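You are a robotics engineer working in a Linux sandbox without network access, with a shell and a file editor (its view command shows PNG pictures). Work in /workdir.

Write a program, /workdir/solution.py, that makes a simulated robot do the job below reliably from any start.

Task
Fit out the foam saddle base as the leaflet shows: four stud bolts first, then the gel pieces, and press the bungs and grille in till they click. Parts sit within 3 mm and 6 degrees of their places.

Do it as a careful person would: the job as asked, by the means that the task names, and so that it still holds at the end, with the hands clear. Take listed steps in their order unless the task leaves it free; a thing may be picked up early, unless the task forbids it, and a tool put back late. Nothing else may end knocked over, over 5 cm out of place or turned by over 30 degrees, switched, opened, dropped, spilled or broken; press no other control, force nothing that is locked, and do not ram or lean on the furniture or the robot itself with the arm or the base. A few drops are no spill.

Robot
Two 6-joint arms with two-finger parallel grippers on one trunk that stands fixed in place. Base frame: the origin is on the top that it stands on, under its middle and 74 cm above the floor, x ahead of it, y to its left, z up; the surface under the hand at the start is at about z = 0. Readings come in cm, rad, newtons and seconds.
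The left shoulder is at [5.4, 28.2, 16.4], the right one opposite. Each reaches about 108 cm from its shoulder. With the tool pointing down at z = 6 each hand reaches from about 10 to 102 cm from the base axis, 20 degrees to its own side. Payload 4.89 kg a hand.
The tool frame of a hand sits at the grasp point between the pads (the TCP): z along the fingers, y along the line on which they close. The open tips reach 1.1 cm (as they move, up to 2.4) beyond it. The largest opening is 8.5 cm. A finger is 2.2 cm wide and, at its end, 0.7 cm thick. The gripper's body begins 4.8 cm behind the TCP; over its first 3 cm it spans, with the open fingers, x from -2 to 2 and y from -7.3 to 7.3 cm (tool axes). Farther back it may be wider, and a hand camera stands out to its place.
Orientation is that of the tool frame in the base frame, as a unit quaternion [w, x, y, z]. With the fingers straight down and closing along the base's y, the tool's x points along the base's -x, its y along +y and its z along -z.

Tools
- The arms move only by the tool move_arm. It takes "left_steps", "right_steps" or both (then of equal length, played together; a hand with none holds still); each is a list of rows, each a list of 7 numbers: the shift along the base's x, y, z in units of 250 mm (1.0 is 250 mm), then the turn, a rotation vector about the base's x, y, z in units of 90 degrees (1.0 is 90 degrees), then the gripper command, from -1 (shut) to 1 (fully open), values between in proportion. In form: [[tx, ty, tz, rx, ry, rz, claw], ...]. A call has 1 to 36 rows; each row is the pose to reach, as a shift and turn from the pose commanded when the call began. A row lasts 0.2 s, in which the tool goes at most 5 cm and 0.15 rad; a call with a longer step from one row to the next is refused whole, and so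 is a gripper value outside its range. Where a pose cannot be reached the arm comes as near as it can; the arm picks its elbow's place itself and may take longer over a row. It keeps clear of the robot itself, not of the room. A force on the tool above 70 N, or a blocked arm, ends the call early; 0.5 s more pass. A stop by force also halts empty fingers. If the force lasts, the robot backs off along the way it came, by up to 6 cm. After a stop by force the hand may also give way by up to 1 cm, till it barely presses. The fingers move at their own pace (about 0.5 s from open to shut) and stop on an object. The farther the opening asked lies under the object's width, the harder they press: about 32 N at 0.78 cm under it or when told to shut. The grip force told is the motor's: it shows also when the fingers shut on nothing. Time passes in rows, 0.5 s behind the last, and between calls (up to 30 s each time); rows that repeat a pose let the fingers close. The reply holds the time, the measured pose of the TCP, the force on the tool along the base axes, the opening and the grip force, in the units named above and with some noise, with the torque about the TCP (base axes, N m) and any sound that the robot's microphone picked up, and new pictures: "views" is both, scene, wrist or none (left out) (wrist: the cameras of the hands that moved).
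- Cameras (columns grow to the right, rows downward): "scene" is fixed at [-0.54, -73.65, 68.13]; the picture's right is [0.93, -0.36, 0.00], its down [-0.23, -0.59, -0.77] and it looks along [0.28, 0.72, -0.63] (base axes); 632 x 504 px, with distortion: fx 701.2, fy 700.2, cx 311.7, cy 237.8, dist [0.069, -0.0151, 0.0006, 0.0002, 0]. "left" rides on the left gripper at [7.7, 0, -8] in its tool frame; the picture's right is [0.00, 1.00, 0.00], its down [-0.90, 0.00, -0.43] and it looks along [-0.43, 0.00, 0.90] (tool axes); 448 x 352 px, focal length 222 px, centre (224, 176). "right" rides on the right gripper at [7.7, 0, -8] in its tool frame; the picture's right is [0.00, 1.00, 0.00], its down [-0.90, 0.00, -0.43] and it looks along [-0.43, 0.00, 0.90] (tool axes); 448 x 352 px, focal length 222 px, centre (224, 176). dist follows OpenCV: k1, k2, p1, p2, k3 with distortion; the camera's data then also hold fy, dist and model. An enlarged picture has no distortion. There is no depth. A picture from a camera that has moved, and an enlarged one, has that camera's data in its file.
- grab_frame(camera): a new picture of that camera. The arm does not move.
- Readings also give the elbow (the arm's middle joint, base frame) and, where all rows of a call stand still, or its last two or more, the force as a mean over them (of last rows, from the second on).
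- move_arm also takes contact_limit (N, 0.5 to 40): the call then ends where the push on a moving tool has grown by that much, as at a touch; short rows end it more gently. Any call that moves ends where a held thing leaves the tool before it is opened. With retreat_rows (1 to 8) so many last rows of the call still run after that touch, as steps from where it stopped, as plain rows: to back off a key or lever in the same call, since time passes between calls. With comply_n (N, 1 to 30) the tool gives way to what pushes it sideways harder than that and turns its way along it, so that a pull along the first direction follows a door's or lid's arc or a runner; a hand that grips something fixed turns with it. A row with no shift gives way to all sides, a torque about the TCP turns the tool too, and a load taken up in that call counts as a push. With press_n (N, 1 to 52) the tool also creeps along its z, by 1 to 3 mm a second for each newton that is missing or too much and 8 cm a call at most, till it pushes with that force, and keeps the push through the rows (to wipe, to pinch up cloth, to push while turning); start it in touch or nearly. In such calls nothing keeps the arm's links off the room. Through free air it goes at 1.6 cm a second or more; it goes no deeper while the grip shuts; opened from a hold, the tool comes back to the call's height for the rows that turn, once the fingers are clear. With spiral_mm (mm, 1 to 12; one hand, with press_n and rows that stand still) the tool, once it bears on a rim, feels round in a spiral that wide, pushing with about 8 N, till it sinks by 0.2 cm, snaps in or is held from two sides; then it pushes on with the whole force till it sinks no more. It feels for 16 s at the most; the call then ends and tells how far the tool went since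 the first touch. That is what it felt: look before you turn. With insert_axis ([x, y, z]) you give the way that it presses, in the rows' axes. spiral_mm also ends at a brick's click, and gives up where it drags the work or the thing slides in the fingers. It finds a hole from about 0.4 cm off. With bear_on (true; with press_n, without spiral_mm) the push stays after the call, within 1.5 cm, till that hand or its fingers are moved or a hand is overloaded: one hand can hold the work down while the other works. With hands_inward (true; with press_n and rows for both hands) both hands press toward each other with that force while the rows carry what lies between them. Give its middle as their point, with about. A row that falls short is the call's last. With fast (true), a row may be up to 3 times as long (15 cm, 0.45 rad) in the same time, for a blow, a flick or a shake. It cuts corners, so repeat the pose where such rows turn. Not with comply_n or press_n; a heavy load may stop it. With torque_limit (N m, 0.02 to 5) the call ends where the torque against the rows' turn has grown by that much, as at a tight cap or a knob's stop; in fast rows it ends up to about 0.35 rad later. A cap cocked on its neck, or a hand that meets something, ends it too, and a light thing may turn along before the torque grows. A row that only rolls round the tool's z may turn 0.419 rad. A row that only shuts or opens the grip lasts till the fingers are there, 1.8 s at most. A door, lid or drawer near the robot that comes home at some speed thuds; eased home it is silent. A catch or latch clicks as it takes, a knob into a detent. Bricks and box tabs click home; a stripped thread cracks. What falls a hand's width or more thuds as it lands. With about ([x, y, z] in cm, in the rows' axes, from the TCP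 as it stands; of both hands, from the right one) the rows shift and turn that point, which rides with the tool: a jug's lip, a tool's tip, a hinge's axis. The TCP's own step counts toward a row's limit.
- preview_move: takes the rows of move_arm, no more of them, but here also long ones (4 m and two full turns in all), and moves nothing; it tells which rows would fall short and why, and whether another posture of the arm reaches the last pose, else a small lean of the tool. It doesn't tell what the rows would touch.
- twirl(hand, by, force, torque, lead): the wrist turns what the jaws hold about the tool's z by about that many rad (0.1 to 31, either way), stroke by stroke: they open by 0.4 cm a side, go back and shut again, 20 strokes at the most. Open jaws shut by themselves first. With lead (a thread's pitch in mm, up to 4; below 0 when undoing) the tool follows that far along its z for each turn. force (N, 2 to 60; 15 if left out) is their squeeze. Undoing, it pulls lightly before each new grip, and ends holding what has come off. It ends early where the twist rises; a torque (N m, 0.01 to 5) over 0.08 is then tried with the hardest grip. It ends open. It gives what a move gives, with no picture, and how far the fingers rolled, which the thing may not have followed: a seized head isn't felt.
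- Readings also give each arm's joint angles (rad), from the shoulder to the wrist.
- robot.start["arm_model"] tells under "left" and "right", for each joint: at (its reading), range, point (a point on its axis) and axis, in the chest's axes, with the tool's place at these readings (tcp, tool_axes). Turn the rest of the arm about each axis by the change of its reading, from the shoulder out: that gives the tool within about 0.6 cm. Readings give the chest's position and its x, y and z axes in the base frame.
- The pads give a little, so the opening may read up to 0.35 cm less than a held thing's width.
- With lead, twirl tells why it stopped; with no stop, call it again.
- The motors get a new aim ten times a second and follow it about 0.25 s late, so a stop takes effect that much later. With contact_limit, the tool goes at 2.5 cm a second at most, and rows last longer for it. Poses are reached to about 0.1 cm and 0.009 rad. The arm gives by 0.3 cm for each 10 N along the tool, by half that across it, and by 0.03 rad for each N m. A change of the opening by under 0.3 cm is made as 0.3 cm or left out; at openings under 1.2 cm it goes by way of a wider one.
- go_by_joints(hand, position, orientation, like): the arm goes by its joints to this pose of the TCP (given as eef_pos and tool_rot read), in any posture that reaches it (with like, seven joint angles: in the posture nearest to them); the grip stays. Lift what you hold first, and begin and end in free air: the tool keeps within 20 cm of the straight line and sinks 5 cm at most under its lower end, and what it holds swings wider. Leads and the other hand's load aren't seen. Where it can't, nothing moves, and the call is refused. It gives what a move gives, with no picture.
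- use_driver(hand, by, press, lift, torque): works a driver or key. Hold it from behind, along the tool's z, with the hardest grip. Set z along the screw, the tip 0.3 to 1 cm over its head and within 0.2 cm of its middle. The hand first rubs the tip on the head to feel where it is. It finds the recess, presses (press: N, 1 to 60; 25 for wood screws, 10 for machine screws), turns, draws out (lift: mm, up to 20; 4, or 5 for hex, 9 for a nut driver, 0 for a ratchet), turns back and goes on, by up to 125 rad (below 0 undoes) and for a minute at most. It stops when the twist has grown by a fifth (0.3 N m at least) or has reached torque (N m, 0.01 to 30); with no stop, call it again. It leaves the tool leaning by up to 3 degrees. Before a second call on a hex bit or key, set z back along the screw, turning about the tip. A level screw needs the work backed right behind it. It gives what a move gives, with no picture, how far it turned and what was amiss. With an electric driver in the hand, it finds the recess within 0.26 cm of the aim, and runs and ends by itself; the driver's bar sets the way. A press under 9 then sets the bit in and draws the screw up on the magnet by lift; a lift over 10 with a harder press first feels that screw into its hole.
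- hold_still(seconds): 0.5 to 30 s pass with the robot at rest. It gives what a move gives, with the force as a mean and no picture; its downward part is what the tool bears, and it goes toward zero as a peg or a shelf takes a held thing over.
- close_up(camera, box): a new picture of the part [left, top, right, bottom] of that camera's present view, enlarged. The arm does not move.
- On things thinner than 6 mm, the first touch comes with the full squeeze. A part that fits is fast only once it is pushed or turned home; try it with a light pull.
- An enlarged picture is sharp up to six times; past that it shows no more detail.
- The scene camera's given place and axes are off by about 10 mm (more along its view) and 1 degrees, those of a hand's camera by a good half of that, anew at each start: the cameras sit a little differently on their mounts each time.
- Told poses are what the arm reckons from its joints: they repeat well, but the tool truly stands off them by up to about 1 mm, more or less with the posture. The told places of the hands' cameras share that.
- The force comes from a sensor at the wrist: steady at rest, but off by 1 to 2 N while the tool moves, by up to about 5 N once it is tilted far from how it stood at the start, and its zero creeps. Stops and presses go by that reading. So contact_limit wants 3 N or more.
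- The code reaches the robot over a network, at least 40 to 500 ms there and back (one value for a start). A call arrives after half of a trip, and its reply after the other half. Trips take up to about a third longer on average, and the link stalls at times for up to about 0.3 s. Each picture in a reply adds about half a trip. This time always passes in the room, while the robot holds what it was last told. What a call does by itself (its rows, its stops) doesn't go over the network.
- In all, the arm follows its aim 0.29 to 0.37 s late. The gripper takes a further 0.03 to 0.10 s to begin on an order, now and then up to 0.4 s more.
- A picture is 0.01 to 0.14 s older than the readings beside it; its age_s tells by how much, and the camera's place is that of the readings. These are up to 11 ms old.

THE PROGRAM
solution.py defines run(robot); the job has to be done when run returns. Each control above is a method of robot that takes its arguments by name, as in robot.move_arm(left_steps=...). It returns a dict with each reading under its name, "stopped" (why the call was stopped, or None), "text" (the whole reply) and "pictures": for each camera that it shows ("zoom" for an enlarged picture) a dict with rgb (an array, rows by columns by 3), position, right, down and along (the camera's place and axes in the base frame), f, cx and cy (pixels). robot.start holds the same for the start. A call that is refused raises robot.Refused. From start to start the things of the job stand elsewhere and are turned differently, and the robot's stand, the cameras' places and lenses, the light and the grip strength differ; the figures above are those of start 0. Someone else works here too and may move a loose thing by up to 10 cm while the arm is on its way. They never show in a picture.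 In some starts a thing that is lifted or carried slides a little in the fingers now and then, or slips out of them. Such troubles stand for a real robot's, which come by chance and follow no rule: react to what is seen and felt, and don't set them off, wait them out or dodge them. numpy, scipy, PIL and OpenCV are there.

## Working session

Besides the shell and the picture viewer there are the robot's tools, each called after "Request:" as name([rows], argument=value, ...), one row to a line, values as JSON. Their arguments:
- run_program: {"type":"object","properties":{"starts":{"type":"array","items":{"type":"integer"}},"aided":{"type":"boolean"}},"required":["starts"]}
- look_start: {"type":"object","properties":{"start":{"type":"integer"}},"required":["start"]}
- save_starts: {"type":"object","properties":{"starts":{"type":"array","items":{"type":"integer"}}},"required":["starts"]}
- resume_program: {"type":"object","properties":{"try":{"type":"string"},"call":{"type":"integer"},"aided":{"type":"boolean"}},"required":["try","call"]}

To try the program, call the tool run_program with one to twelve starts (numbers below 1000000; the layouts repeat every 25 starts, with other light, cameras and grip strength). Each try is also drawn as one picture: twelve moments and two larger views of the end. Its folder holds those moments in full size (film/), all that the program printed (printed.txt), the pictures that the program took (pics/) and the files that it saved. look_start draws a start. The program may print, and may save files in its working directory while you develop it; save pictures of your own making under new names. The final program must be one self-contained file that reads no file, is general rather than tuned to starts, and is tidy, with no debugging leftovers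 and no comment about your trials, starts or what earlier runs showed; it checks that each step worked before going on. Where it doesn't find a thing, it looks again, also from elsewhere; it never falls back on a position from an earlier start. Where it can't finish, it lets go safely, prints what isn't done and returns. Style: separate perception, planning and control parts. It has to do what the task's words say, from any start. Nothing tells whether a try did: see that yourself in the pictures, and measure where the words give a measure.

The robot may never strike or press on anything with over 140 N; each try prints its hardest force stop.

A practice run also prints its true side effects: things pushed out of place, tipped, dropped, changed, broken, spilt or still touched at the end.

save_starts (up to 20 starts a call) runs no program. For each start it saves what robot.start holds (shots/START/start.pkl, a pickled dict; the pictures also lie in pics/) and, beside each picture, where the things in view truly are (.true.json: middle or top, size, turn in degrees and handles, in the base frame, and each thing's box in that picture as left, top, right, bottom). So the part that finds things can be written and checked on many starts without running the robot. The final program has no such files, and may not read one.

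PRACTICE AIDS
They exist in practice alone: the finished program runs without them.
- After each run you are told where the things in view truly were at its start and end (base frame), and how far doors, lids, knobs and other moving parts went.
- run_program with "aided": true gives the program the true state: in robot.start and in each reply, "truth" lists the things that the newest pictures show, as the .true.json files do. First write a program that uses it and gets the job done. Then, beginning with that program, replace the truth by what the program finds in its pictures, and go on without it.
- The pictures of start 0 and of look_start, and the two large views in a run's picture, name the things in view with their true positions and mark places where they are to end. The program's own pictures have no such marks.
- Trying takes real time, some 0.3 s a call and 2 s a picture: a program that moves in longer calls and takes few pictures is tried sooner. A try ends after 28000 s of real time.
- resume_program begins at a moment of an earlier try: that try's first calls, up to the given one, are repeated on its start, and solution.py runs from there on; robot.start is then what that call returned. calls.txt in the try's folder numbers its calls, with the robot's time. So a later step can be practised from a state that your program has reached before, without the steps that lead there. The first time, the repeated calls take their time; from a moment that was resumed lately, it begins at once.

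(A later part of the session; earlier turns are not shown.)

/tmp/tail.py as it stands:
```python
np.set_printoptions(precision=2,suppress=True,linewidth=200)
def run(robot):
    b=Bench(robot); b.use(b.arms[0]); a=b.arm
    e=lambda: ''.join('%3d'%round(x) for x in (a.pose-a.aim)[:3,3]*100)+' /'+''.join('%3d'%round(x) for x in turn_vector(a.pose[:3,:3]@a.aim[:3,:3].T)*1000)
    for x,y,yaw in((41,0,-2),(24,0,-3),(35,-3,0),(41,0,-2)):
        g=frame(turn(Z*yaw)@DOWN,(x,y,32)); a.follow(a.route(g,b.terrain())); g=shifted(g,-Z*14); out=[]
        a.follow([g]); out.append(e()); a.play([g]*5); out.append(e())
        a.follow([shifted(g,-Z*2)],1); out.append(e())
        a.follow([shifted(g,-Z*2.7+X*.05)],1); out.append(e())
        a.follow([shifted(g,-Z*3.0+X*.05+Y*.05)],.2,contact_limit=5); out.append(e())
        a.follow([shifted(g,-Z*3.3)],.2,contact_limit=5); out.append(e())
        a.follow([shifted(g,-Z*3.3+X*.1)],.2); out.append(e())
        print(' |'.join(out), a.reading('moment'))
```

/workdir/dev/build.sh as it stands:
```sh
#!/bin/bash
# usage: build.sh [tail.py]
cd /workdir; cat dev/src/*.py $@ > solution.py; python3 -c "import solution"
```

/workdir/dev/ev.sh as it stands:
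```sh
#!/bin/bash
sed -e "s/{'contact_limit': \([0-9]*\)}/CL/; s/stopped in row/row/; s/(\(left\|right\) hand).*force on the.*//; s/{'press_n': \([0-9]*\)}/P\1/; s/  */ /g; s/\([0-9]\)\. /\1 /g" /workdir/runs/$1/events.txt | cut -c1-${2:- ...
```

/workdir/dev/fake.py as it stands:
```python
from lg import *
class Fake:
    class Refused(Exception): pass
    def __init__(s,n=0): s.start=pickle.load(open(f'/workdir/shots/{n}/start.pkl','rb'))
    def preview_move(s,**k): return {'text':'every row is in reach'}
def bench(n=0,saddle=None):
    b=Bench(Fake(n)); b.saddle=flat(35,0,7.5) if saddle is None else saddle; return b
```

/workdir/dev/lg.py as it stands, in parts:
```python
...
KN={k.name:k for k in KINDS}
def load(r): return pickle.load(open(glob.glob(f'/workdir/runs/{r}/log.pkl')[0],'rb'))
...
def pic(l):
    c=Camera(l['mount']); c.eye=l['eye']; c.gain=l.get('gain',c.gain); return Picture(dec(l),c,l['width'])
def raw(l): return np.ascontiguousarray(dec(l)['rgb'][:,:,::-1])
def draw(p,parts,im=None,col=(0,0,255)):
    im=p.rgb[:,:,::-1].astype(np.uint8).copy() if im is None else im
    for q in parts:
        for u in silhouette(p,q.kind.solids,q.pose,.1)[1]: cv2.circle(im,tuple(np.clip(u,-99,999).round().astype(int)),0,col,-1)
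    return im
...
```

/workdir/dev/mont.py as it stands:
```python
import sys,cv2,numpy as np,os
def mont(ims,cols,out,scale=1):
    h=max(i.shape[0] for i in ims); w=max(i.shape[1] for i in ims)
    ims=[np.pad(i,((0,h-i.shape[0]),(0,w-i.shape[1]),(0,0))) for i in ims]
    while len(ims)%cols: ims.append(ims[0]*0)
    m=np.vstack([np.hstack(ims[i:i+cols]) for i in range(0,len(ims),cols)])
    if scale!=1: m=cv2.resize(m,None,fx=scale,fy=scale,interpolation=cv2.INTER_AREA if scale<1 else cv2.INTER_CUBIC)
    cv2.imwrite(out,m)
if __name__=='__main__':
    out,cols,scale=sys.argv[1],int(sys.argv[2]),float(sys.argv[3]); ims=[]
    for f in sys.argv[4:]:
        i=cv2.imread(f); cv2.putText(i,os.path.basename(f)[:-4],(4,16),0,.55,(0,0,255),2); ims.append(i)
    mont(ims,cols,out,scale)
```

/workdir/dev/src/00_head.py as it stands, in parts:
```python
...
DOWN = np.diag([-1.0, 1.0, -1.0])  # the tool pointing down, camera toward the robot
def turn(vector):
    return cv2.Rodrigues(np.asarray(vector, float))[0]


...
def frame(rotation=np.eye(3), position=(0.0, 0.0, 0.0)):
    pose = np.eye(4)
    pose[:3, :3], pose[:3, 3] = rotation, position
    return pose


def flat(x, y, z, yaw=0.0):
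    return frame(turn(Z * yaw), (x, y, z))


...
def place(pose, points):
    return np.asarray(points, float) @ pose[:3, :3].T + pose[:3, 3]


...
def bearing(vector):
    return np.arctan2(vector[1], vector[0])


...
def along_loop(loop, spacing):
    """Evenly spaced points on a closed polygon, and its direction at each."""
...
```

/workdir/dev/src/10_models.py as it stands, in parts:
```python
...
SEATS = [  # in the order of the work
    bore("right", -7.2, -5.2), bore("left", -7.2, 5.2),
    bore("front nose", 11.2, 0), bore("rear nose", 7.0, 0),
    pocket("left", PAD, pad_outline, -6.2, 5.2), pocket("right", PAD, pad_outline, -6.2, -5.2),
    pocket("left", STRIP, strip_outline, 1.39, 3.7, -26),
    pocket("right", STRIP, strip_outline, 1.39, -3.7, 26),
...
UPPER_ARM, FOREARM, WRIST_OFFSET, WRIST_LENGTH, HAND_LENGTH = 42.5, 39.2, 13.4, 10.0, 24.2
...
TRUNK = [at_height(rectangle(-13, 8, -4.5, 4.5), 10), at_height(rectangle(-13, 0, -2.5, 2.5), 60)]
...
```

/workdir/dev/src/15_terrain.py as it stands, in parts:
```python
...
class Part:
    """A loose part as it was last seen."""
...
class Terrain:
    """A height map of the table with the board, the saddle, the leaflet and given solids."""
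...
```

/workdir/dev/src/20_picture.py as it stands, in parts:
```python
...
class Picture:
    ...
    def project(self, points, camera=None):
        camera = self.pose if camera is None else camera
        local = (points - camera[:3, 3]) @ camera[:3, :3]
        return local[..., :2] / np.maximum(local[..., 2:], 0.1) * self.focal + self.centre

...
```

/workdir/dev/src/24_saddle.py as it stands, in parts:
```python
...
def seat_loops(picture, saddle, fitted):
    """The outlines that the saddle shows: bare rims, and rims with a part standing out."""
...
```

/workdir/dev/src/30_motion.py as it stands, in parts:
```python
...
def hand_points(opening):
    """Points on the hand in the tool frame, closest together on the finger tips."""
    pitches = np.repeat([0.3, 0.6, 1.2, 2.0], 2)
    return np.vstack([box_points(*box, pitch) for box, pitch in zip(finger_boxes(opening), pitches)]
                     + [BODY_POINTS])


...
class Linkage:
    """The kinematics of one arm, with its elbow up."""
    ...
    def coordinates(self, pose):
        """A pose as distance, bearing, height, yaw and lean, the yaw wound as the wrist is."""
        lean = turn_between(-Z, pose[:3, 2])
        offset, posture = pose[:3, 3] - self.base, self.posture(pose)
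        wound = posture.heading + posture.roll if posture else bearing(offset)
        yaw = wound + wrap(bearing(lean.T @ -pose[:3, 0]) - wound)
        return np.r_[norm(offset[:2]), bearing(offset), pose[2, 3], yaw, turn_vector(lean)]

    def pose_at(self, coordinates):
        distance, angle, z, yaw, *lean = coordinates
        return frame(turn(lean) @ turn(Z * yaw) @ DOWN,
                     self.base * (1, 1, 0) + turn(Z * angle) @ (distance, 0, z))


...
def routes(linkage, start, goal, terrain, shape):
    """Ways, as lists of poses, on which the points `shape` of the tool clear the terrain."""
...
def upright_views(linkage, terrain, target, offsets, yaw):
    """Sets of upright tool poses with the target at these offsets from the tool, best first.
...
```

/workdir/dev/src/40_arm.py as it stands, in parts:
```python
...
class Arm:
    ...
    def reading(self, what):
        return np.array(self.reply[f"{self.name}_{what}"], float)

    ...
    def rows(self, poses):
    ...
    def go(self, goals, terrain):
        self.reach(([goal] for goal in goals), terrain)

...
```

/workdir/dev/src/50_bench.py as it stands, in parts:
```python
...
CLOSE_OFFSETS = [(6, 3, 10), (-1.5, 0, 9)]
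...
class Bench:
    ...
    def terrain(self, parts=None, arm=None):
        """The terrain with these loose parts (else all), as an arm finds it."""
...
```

View /workdir/runs/017_start18/film.png

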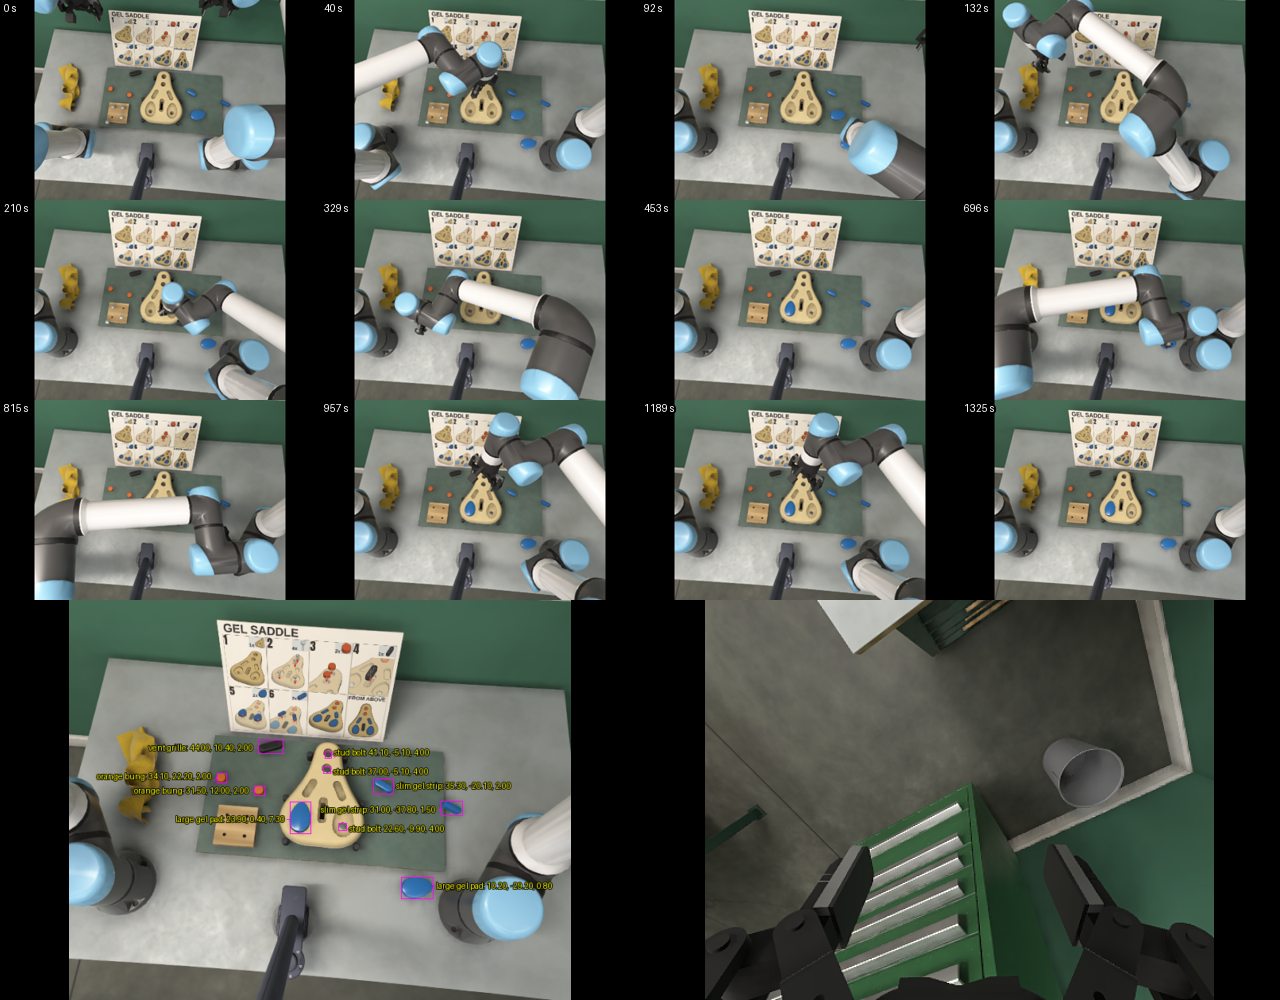

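```bash
cd /workdir
cat > dev/tail_e.py <<'E'
def run(robot):
    import re
    np.set_printoptions(precision=1,suppress=True,linewidth=170)
    r=robot.start
    class A(Arm):
        def __init__(s,name):
            s.robot,s.name,s.reply=robot,name,r; s.linkage=Linkage(np.array([6.0,42.0*(1 if name=='left' else -1),16.4])); s.aim,s.opening=s.pose,8.5; s.load=np.empty((0,3)); s.clicks=0
    L,R=A('left'),A('right')
    print(r.get('arm_model',{}).get('right',{}).get('point'), r.get('arm_model',{}).get('right',{}).get('range'))
    T=Terrain(flat(30,-5,7.5),TRUNK)
    L.go([frame(turn(Z*-1.5)@DOWN,(20,-15,25))],T)
    def ok(p,show=False):
        way=[L.linkage.pose_at(c) for c in np.linspace(L.linkage.coordinates(L.aim),L.linkage.coordinates(p),12)]
        way=[frame(w[:3,:3],q) for w,q in zip(way,np.linspace(L.aim[:3,3],p[:3,3],12))]
        t=robot.preview_move(**L.rows(way))['text']
        if show: print(t[:600])
        return 'every row is in reach' in t
    ok(frame(turn(Z*0)@DOWN,(10,-33,10)),True)
    def table():
        for ang in (100,60,20):
            d=turn(Z*np.radians(ang))@X
            for z in (3,12):
                row=[]
                for yaw in (-180,-135,-90,-45,0,45):
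                    lo,hi=6,34
                    for _ in range(5):
                        m=(lo+hi)/2
                        if ok(frame(turn(Z*np.radians(yaw))@DOWN,np.array([6,-42,z])+m*d)): hi=m
                        else: lo=m
                    row.append(round(hi))
                print(ang,z,row)
    table()
    for h,reach,z in ((-165,44,32),):
        p=flat(6,-42,0,np.radians(h))@frame(DOWN,(reach,WRIST_OFFSET,z))
        R.go([p],T); print(h,R.reading('joint angles'),R.reading('elbow')); L.reply=R.reply
        table()
    robot.grab_frame(camera='scene')
E
dev/build.sh dev/tail_e.py
```

```text
(no output)
```

Request:
resume_program(try="017_start18", call=236)

```text
start 18: the program ran to its end; ended at 581 s after 368 calls; force stops 0; side effects: none; picture: runs/018_start18/film.png
truly, at the start (base frame, cm): stud bolt middle [19.0, 14.0, 3.6], turned -90.0 degrees; stud bolt middle [16.2, 20.5, 3.6], turned -26.0 degrees; stud bolt middle [24.0, 14.0, 3.6], turned -90.0 degrees; stud bolt middle [24.0, 19.0, 3.6], turned -90.0 degrees; large gel pad middle [23.8, -23.6, 2.0], turned -169.0 degrees; large gel pad middle [10.2, -29.2, 0.8], turned -169.0 degrees; slim gel strip middle [35.3, -20.1, 2.0], turned 151.0 degrees; slim gel strip middle [31.0, -37.8, 1.5], turned -17.0 degrees; orange bung middle [31.5, 12.0, 2.0], turned -90.0 degrees; orange bung middle [34.1, 22.2, 2.0], turned -65.0 degrees; vent grille middle [44.0, 10.4, 2.0], turned -160.0 degrees; gel leaflet middle [58.0, 1.2, 13.3], turned -90.0 degrees; yellow cloth middle [32.6, 43.2, 1.8], its own corners [[21.0, 39.4, 0.1], [30.1, 42.7, 0.1], [44.4, 52.6, 0.1], [33.7, 38.6, 5.5]], 21% lying open
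truly, at the end (base frame, cm): large gel pad middle [23.9, 0.4, 7.3], turned -92.0 degrees; large gel pad middle [10.2, -29.2, 0.8], turned -169.0 degrees; slim gel strip middle [31.0, -37.8, 1.5], turned -17.0 degrees; orange bung middle [31.5, 12.0, 2.0], turned -90.0 degrees; orange bung middle [34.1, 22.2, 2.0], turned -65.0 degrees; vent grille middle [44.0, 10.4, 2.0], turned -160.0 degrees; foam saddle base middle [31.3, -4.9, 5.2], turned -91.0 degrees; gel work board middle [30.5, -5.0, 2.3], turned -90.0 degrees; gel leaflet middle [58.0, 1.2, 13.3], turned -90.0 degrees
[[6.0, -42.0, 0.0], [4.63, -28.27, 0.0], [4.63, -28.27, 0.0], [10.13, -40.88, 42.29], [49.1, -36.98, 44.12], [47.83, -24.35, 44.12], [57.78, -23.35, 34.12]] [[-2.96706, 2.96706], [-1.65806, 1.95477], [0.0, 0.0], [0.03491, 2.86234], [-1.15192, 4.76475], [-2.96706, 2.96706], [-3.05433, 3.05433]]
left hand would fall short: row 10, 11, 12 (row 10: the arm would meet the other arm; short by 2.6 cm and 0.157 rad; no clear posture reaches the last pose from here)
100 3 [18, 16, 14, 14, 18, 16]
100 12 [16, 14, 12, 12, 16, 15]
60 3 [17, 14, 14, 18, 17, 17]
60 12 [16, 14, 14, 16, 16, 16]
20 3 [18, 17, 17, 17, 18, 23]
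20 12 [21, 19, 19, 21, 21, 25]
-165 [-2.9 -0.1  0.   1.7  1.6  1.6  0. ] [ 11.  -41.4  58.6]
100 3 [18, 16, 14, 14, 18, 16]
100 12 [16, 14, 12, 11, 16, 14]
60 3 [17, 14, 14, 18, 17, 17]
60 12 [15, 12, 12, 16, 15, 15]
20 3 [14, 14, 17, 17, 17, 18]
20 12 [13, 14, 16, 16, 16, 16]
```

```bash
cd /workdir && dev/build.sh && cat > /tmp/t.py <<'E'
import sys;sys.path[:0]=['/workdir/dev']
from fake import *
L=load('017_start18'); l=L[55]; p=pic(l); print(p.tool, l['target'])
sad=L[54]['saddle']; b=bench(18,sad); b.arm=b.arms[0]; T=b.terrain(); a=b.arm
for yaw in (bearing(-p.tool[:3,0]),):
  for poses in upright_views(a.linkage,T,l['target'],CLOSE_OFFSETS,yaw)[:8]:
    print(round(np.degrees(bearing(-poses[0][:3,0]))),[q[:3,3] for q in poses],[max(w[2,3] for w in way).round() for way in routes(a.linkage,poses[0],poses[1],T,hand_points(8.5))])
E
python3 /tmp/t.py; ls runs/018_start18/film runs/018_start18/pics | tail -20
```

```text
[[  0.93    0.369  -0.001   3.657]
 [  0.369  -0.93   -0.005 -28.885]
 [ -0.003   0.005  -1.     26.912]
 [  0.      0.      0.      1.   ]] [ 10.218 -29.374   0.636]
-118 [array([  4.728, -33.228,  26.901]), array([ 10.931, -28.054,   9.636])] [np.float64(27.0), np.float64(27.0), np.float64(27.0), np.float64(35.0), np.float64(35.0), np.float64(35.0)]
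-98 [array([  6.378, -34.873,  26.901]), array([ 10.437, -27.889,   9.636])] [np.float64(27.0), np.float64(27.0), np.float64(27.0), np.float64(35.0), np.float64(35.0), np.float64(35.0)]
-138 [array([  3.741, -31.118,  26.901]), array([ 11.34 , -28.377,  18.   ])] [np.float64(27.0), np.float64(27.0), np.float64(27.0), np.float64(35.0), np.float64(35.0), np.float64(35.0)]
142 [array([  7.376, -23.297,  10.636]), array([ 11.395, -30.304,  26.901])] [np.float64(27.0), np.float64(27.0), np.float64(27.0), np.float64(35.0), np.float64(35.0), np.float64(35.0)]
-78 [array([  8.49 , -35.855,  26.901]), array([  9.916, -27.904,  18.   ])] [np.float64(27.0), np.float64(27.0), np.float64(27.0), np.float64(35.0), np.float64(35.0), np.float64(35.0)]
-158 [array([  3.535, -28.797,  26.901]), array([ 11.613, -28.82 ,  25.201])] [np.float64(27.0), np.float64(27.0), np.float64(27.0), np.float64(35.0), np.float64(35.0), np.float64(35.0), np.float64(45.0), np.float64(45.0), np.float64(45.0)]
-178 [array([  4.135, -26.546,  25.201]), array([ 11.718, -29.331,  26.901])] [np.float64(27.0), np.float64(27.0), np.float64(27.0), np.float64(35.0), np.float64(35.0), np.float64(35.0), np.float64(45.0), np.float64(45.0), np.float64(45.0)]
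22 [array([ 16.902, -29.95 ,  19.   ]), array([  8.824, -29.927,  26.901])] [np.float64(27.0), np.float64(27.0), np.float64(27.0), np.float64(35.0), np.float64(35.0), np.float64(35.0)]
runs/018_start18/film:
00_0s.png
01_26s.png
02_53s.png
03_86s.png
04_109s.png
05_140s.png
06_198s.png
07_246s.png
08_310s.png
09_408s.png
10_505s.png
11_581s.png

runs/018_start18/pics:
649_scene.json
649_scene.png
```

View /workdir/runs/018_start18/film.png

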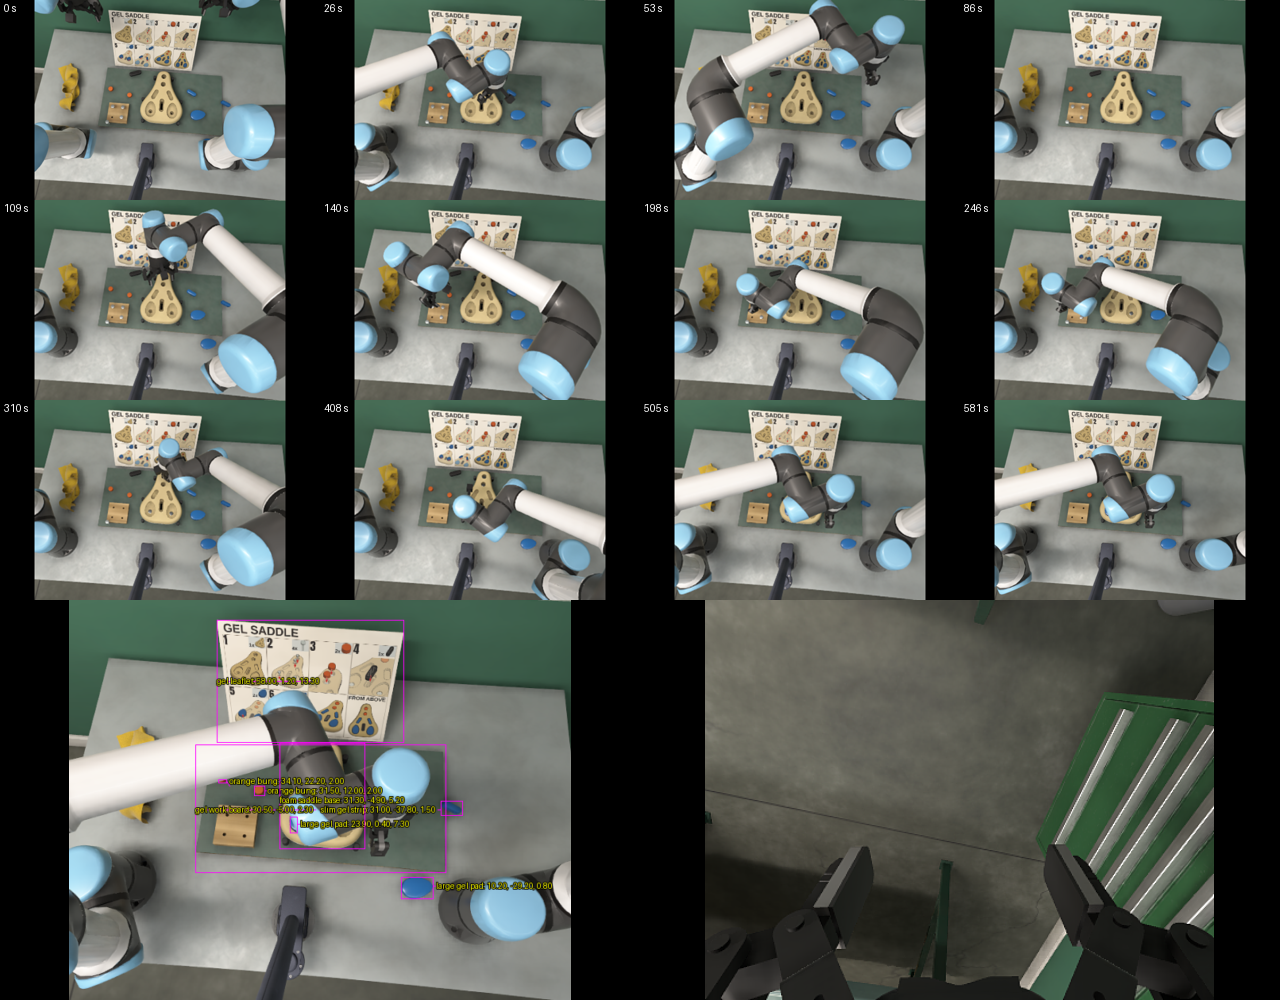

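```bash
cd /workdir && dev/ev.sh 017_start13 150 | sed -n '1,/== front bung/p'; cat dev/t6.py; python3 dev/t6.py 017_start23:43 017_start23:82
```

```text
 143.7 23 stock [('bolt', 29, 24, 4, 0, 0.66), ('bolt', 29, 19, 3, 0, 0.63), ('bolt', 24, 19, 4, 0, 0.57), ('bolt', 19, 26, 1, 108, 0.36), (' pad', 29
 143.7 23 == right stud bolt
 182.9 25 examine right [24 19 3.6] tilt 0 q0.65 err[ 0.05 0.01 -0.01] tilt0
 194.3 26 pick w1.81 lean0 cost0.00 
 198.0 27 held q0.58 [-0.04 0.01 0.02] [-1.2 -0.1 -0.1] err[0.08 0.04 0.03] tilt2
 216.1 29 seated True err[ 0.06 -0.06 -0.03] tilt0
 216.1 29 == left stud bolt
 228.3 31 examine right [29.1 24 3.6] tilt 0 q0.64 err[ 0.06 0 -0 ] tilt0
 239.6 32 pick w1.81 lean0 cost0.00 
 244.0 33 held q0.81 [-0 0.01 -0 ] [0.1 0.3 0 ] err[ 0.1 -0.01 0.09] tilt0
 262.3 35 seated True err[ 0.07 0.01 -0.03] tilt0
 262.3 35 == front nose stud bolt
 273.9 37 examine right [29.1 19 3.6] tilt 0 q0.62 err[ 0.06 -0.01 -0.03] tilt0
 285.3 38 pick w1.76 lean0 cost0.00 
 289.5 39 held q0.82 [-0.05 0 0.01] [-1.3 0.9 -0.1] err[ 0.02 -0.05 -0 ] tilt1
 306.2 41 seated True err[ 0.01 -0.04 -0.05] tilt0
 306.2 41 == rear nose stud bolt
 309.7 42 seated False err[-4.17 -0.03 -0.05] tilt0
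 313.0 43 seated False err[-4.18 0 -0.05] tilt0
 389.6 57 stock [('bolt', 19, 23, 1, 109, 0.34), (' pad', 29, -32, 2, 23, 0.77), (' pad', 26, -17, 2, 0, 0.59), ('trip', 37, -22, 2, 3, 0.72), ('trip'
 450.2 59 examine right [19.2 23.5 1.4] tilt 104 q0.50 err[0.03 0.01 0.03] tilt105
 469.7 60 pick w1.76 lean14 cost10.57 TURN
 469.7 61 held q0.81 [0.09 0 0.01] [-0.2 -0.3 0.7] err[-0.04 0.01 0.02] tilt104
 484.5 61 set down [ 45.8 -25 1.8] 81
 488.3 62 seated False err[-4.14 -0.01 -0.05] tilt0
 493.5 63 seated False err[-4.17 0.01 -0.05] tilt0
 506.4 66 stock [('bolt', 46, -25, 2, 85, 0.43), ('trip', 42, -16, 2, 6, 0.68), ('trip', 37, -22, 2, 4, 0.63)]
 554.4 68 examine left [ 45.8 -25.2 2 ] tilt 84 q0.38 err[-0.05 -0.18 0.17] tilt81
 568.3 69 pick w1.76 lean39 cost1.99 
 575.7 70 held q0.58 [-0 -0.09 0.02] [-0.1 0.4 -0.6] err[ 0.01 -0.06 0.09] tilt42
 584.0 71 play CL dz0.88 z11.01 [ 1 -4 -0.] row 16 
 588.0 71 play CL dz0.88 z11.01 [ 1 -4 -0.] row 6 
 591.4 72 held q0.66 [-0.01 -0.09 0.02] [ 0.1 0.4 -0.6] err[ 0.02 -0.07 0.13] tilt42
 599.9 73 play CL dz0.90 z11.03 [ 1 -4 0.] row 16 
 604.0 73 play CL dz0.87 z11.00 [ 1 -4 -0.] row 7 
 608.1 73 play CL dz0.88 z11.01 [ 1 -4 0.] row 6 
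 612.1 73 play CL dz0.92 z11.05 [ 1 -4 -0.] row 6 
 616.3 73 play CL dz0.88 z11.01 [ 1 -4 -0.] row 7 
 619.8 74 held q0.56 [ 0 -0.09 0.02] [-0.3 0.4 -0.9] err[ 0 -0.04 0.11] tilt43
 628.2 75 play CL dz0.87 z11.02 [ 1 -4 0.] row 16 
 632.3 75 play CL dz0.88 z11.03 [ 1 -4 0.] row 6 
 636.4 75 play CL dz0.87 z11.02 [ 1 -4 -0.] row 6 
 640.5 75 play CL dz0.89 z11.04 [ 1 -4 -0.] row 6 
 644.5 75 play CL dz0.85 z11.00 [ 1 -3 -0.] row 6 
 648.5 75 play CL dz0.88 z11.03 [ 1 -4 0.] row 6 
 652.5 75 play CL dz0.87 z11.02 [ 1 -4 0.] row 6 
 655.9 76 held q0.69 [ 0.01 -0.09 0.01] [0.1 0.3 0.2] err[ 0.02 -0.04 0.1 ] tilt43
 664.3 77 play CL dz0.92 z11.04 [ 1 -3 0.] row 16 
 668.3 77 play CL dz0.90 z11.02 [ 1 -3 0.] row 6 
 672.4 77 play CL dz0.92 z11.04 [ 1 -3 -0.] row 6 
 685.8 78 seated True err[ 0.06 -0.19 -0.05] tilt0
 685.8 78 == left large gel pad
 699.5 80 examine left [ 25.5 -17.1 2 ] tilt 0 q0.81 err[ 0.03 -0.08 0.02] tilt0
 702.8 81 !! pick the part is no longer where it was
 707.0 82 seated False err[-1.11 25.3 5.3 ] tilt0
 710.9 83 seated False err[-1.1 25.27 5.3 ] tilt0
 724.5 86 stock [(' pad', 30, -20, 2, 0, 0.66), ('trip', 37, -22, 2, 2, 0.68)]
 741.6 88 examine left [ 29.9 -20.2 2 ] tilt 0 q0.79 err[-0.01 -0.12 0.03] tilt0
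 753.2 89 pick w5.00 lean0 cost0.07 
 757.2 90 held q0.79 [-0.09 -0.09 0.02] [-0.4 -0.1 0.2] err[ 0.09 -0.11 0.03] tilt0
 770.4 92 seated True err[ 0 -0.09 0 ] tilt0
 777.9 92 play CL dz0.27 z10.49 [ 1 -0 1.] row 19 
 780.0 92 play P10 dz-0.01 z10.48 [-2 2 12.] 
 782.4 92 == right large gel pad
 795.4 94 examine left [ 29.3 -31.9 1.8] tilt 23 q0.88 err[ 0.05 -0.07 0.09] tilt23
 808.6 95 pick w7.60 lean4 cost2.22 
 812.6 96 held q0.72 [ 0.04 -0.09 -0 ] [-0.9 1 -0.8] err[ 0.05 -0.08 -0 ] tilt26
 818.7 97 play CL dz0.39 z9.56 [ 2 0 -0.] row 6 
 823.3 97 play CL dz0.19 z9.36 [1 1 1.] row 8 
 826.1 98 held q0.72 [ 0.04 -0.09 -0 ] [-0.9 1.1 -0.7] err[ 0.07 -0.08 0.05] tilt26
 832.4 99 play CL dz0.41 z9.58 [ 2 1 -1.] row 7 
 836.6 99 play CL dz0.27 z9.44 [ 2 1 -1.] row 7 
 848.6 100 seated True err[ 0.04 -0.05 0 ] tilt0
 858.8 100 play CL dz0.26 z10.49 [1 0 1.] row 20 
 860.8 100 play P10 dz-0.01 z10.48 [-1 2 10.] 
 863.3 100 == left slim gel strip
 872.9 102 examine left [ 37 -22.1 2.1] tilt 0 q0.79 err[ 0.02 -0.08 0.05] tilt0
 884.3 103 pick w1.92 lean0 cost0.00 
 888.3 104 held q0.80 [-0.01 -0.09 0.02] [ 0 -0 0.5] err[-0 -0.11 0.03] tilt0
 901.2 106 seated True err[-0.01 -0.1 0 ] tilt0
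 908.9 106 play CL dz0.27 z10.50 [ 1 -0 1.] row 20 
 911.0 106 play P10 dz0.00 z10.50 [-0 2 8.] 
 913.4 106 == right slim gel strip
 922.8 108 examine left [ 42.1 -16.3 2 ] tilt 0 q0.75 err[ 0.04 -0.09 0.01] tilt0
 935.0 109 pick w1.88 lean0 cost0.00 
 940.2 110 held q0.84 [ 0.01 -0.08 0.01] [-0.3 0.1 -0.3] err[ 0.04 -0.07 0.04] tilt0
 952.9 112 seated True err[ 0.08 -0.01 0.01] tilt0
 960.7 112 play CL dz0.27 z10.50 [1 0 1.] row 20 
 962.8 112 play P10 dz0.00 z10.50 [-1 2 10.] 
 965.2 112 == front bung
from lg import *
# examine again: run:index pairs
ims=[]
for a in sys.argv[1:]:
    r,i=a.split(':'); i=int(i); L=load(r); l=L[i]; P=[pic(x) for x in L[i-1:i+1]]; k=KN[l['kind']]; ter=Terrain(l['saddle']); t=time.time()
    F=find_parts(k,P,ter,lambda p:norm((p-l['target'])[:2])<3,3,.1)
    T=min([t for t in l['truth'] or [] if NM.get(t['name']) is k],key=lambda t:norm(l['target']-t['centre']),default=None)
    print(a,'%.1fs'%(time.time()-t),T and (T['centre'],T['tilt']),[(f.middle.round(2),round(np.degrees(angle_between(f.pose[:3,2],Z))),round(float(f.quality),2)) for f in F])
    ims+=crops(Tracker(k,P,ter),F[0],340) if F else [raw(x)[:340,50:390] for x in L[i-1:i+1]]
mont(ims,4,'/tmp/a.png')
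017_start23:43 2.8s ([12.1, 21.0, 0.6], 81) [(array([12.2 , 20.94,  0.64]), 79, 0.32), (array([13.78, 21.34,  3.55]), 178, 0.19), (array([12.13, 19.33,  1.58]), 77, 0.18)]
017_start23:82 2.0s ([12.1, 21.0, 0.6], 81) [(array([12.18, 21.  ,  0.62]), 82, 0.5), (array([11.26, 20.18,  2.5 ]), 0, 0.13), (array([13.54, 22.46,  1.89]), 86, 0.16)]
```

View /tmp/a.png

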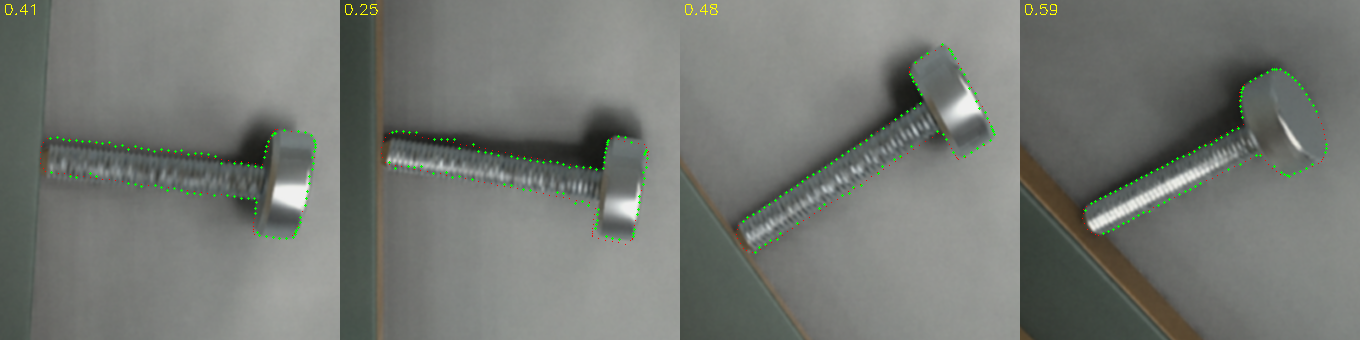

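```bash
cd /workdir && cat > dev/t8.py <<'E'
from lg import *
# draw logged held / saddle fits: run idx...
L=load(sys.argv[1]); ims=[]
for i in map(int,sys.argv[2:]):
    l=L[i]; p=pic(l); im=raw(l).copy()
    if 'hold' in l: draw(p,[Part(KN[l['kind']],l['pose'])],im)
    elif 'found' in l: draw(p,[Part(KN[l['kind']],q) for q,_ in l['found']],im)
    elif 'saddle' in l:
        s=l['saddle']; print(i,l['hand'],s[:3,3],np.degrees(bearing(s[:3,0])).round(2),'q',round(l.get('sq',0),2))
        for loop in seat_loops(p,s,SEATS[:l.get('fitted',0)]):
            for u in p.project(place(s,along_loop(loop,.15)[0])): cv2.circle(im,tuple(np.clip(u,-99,999).round().astype(int)),0,(0,0,255),-1)
    cv2.putText(im,str(i),(3,14),0,.5,(0,255,255)); ims.append(im)
mont(ims,3,'/tmp/a.png')
E
python3 dev/t8.py 017_start13 63 70 71 76 77 78
```

```text
63 right [34.927  0.061  7.505] -0.42 q 0.89
71 left [34.94  -0.023  7.499] -0.45 q 0.82
77 left [34.926 -0.031  7.498] -0.52 q 0.82
78 left [34.956 -0.041  7.5  ] -0.41 q 0.87
```

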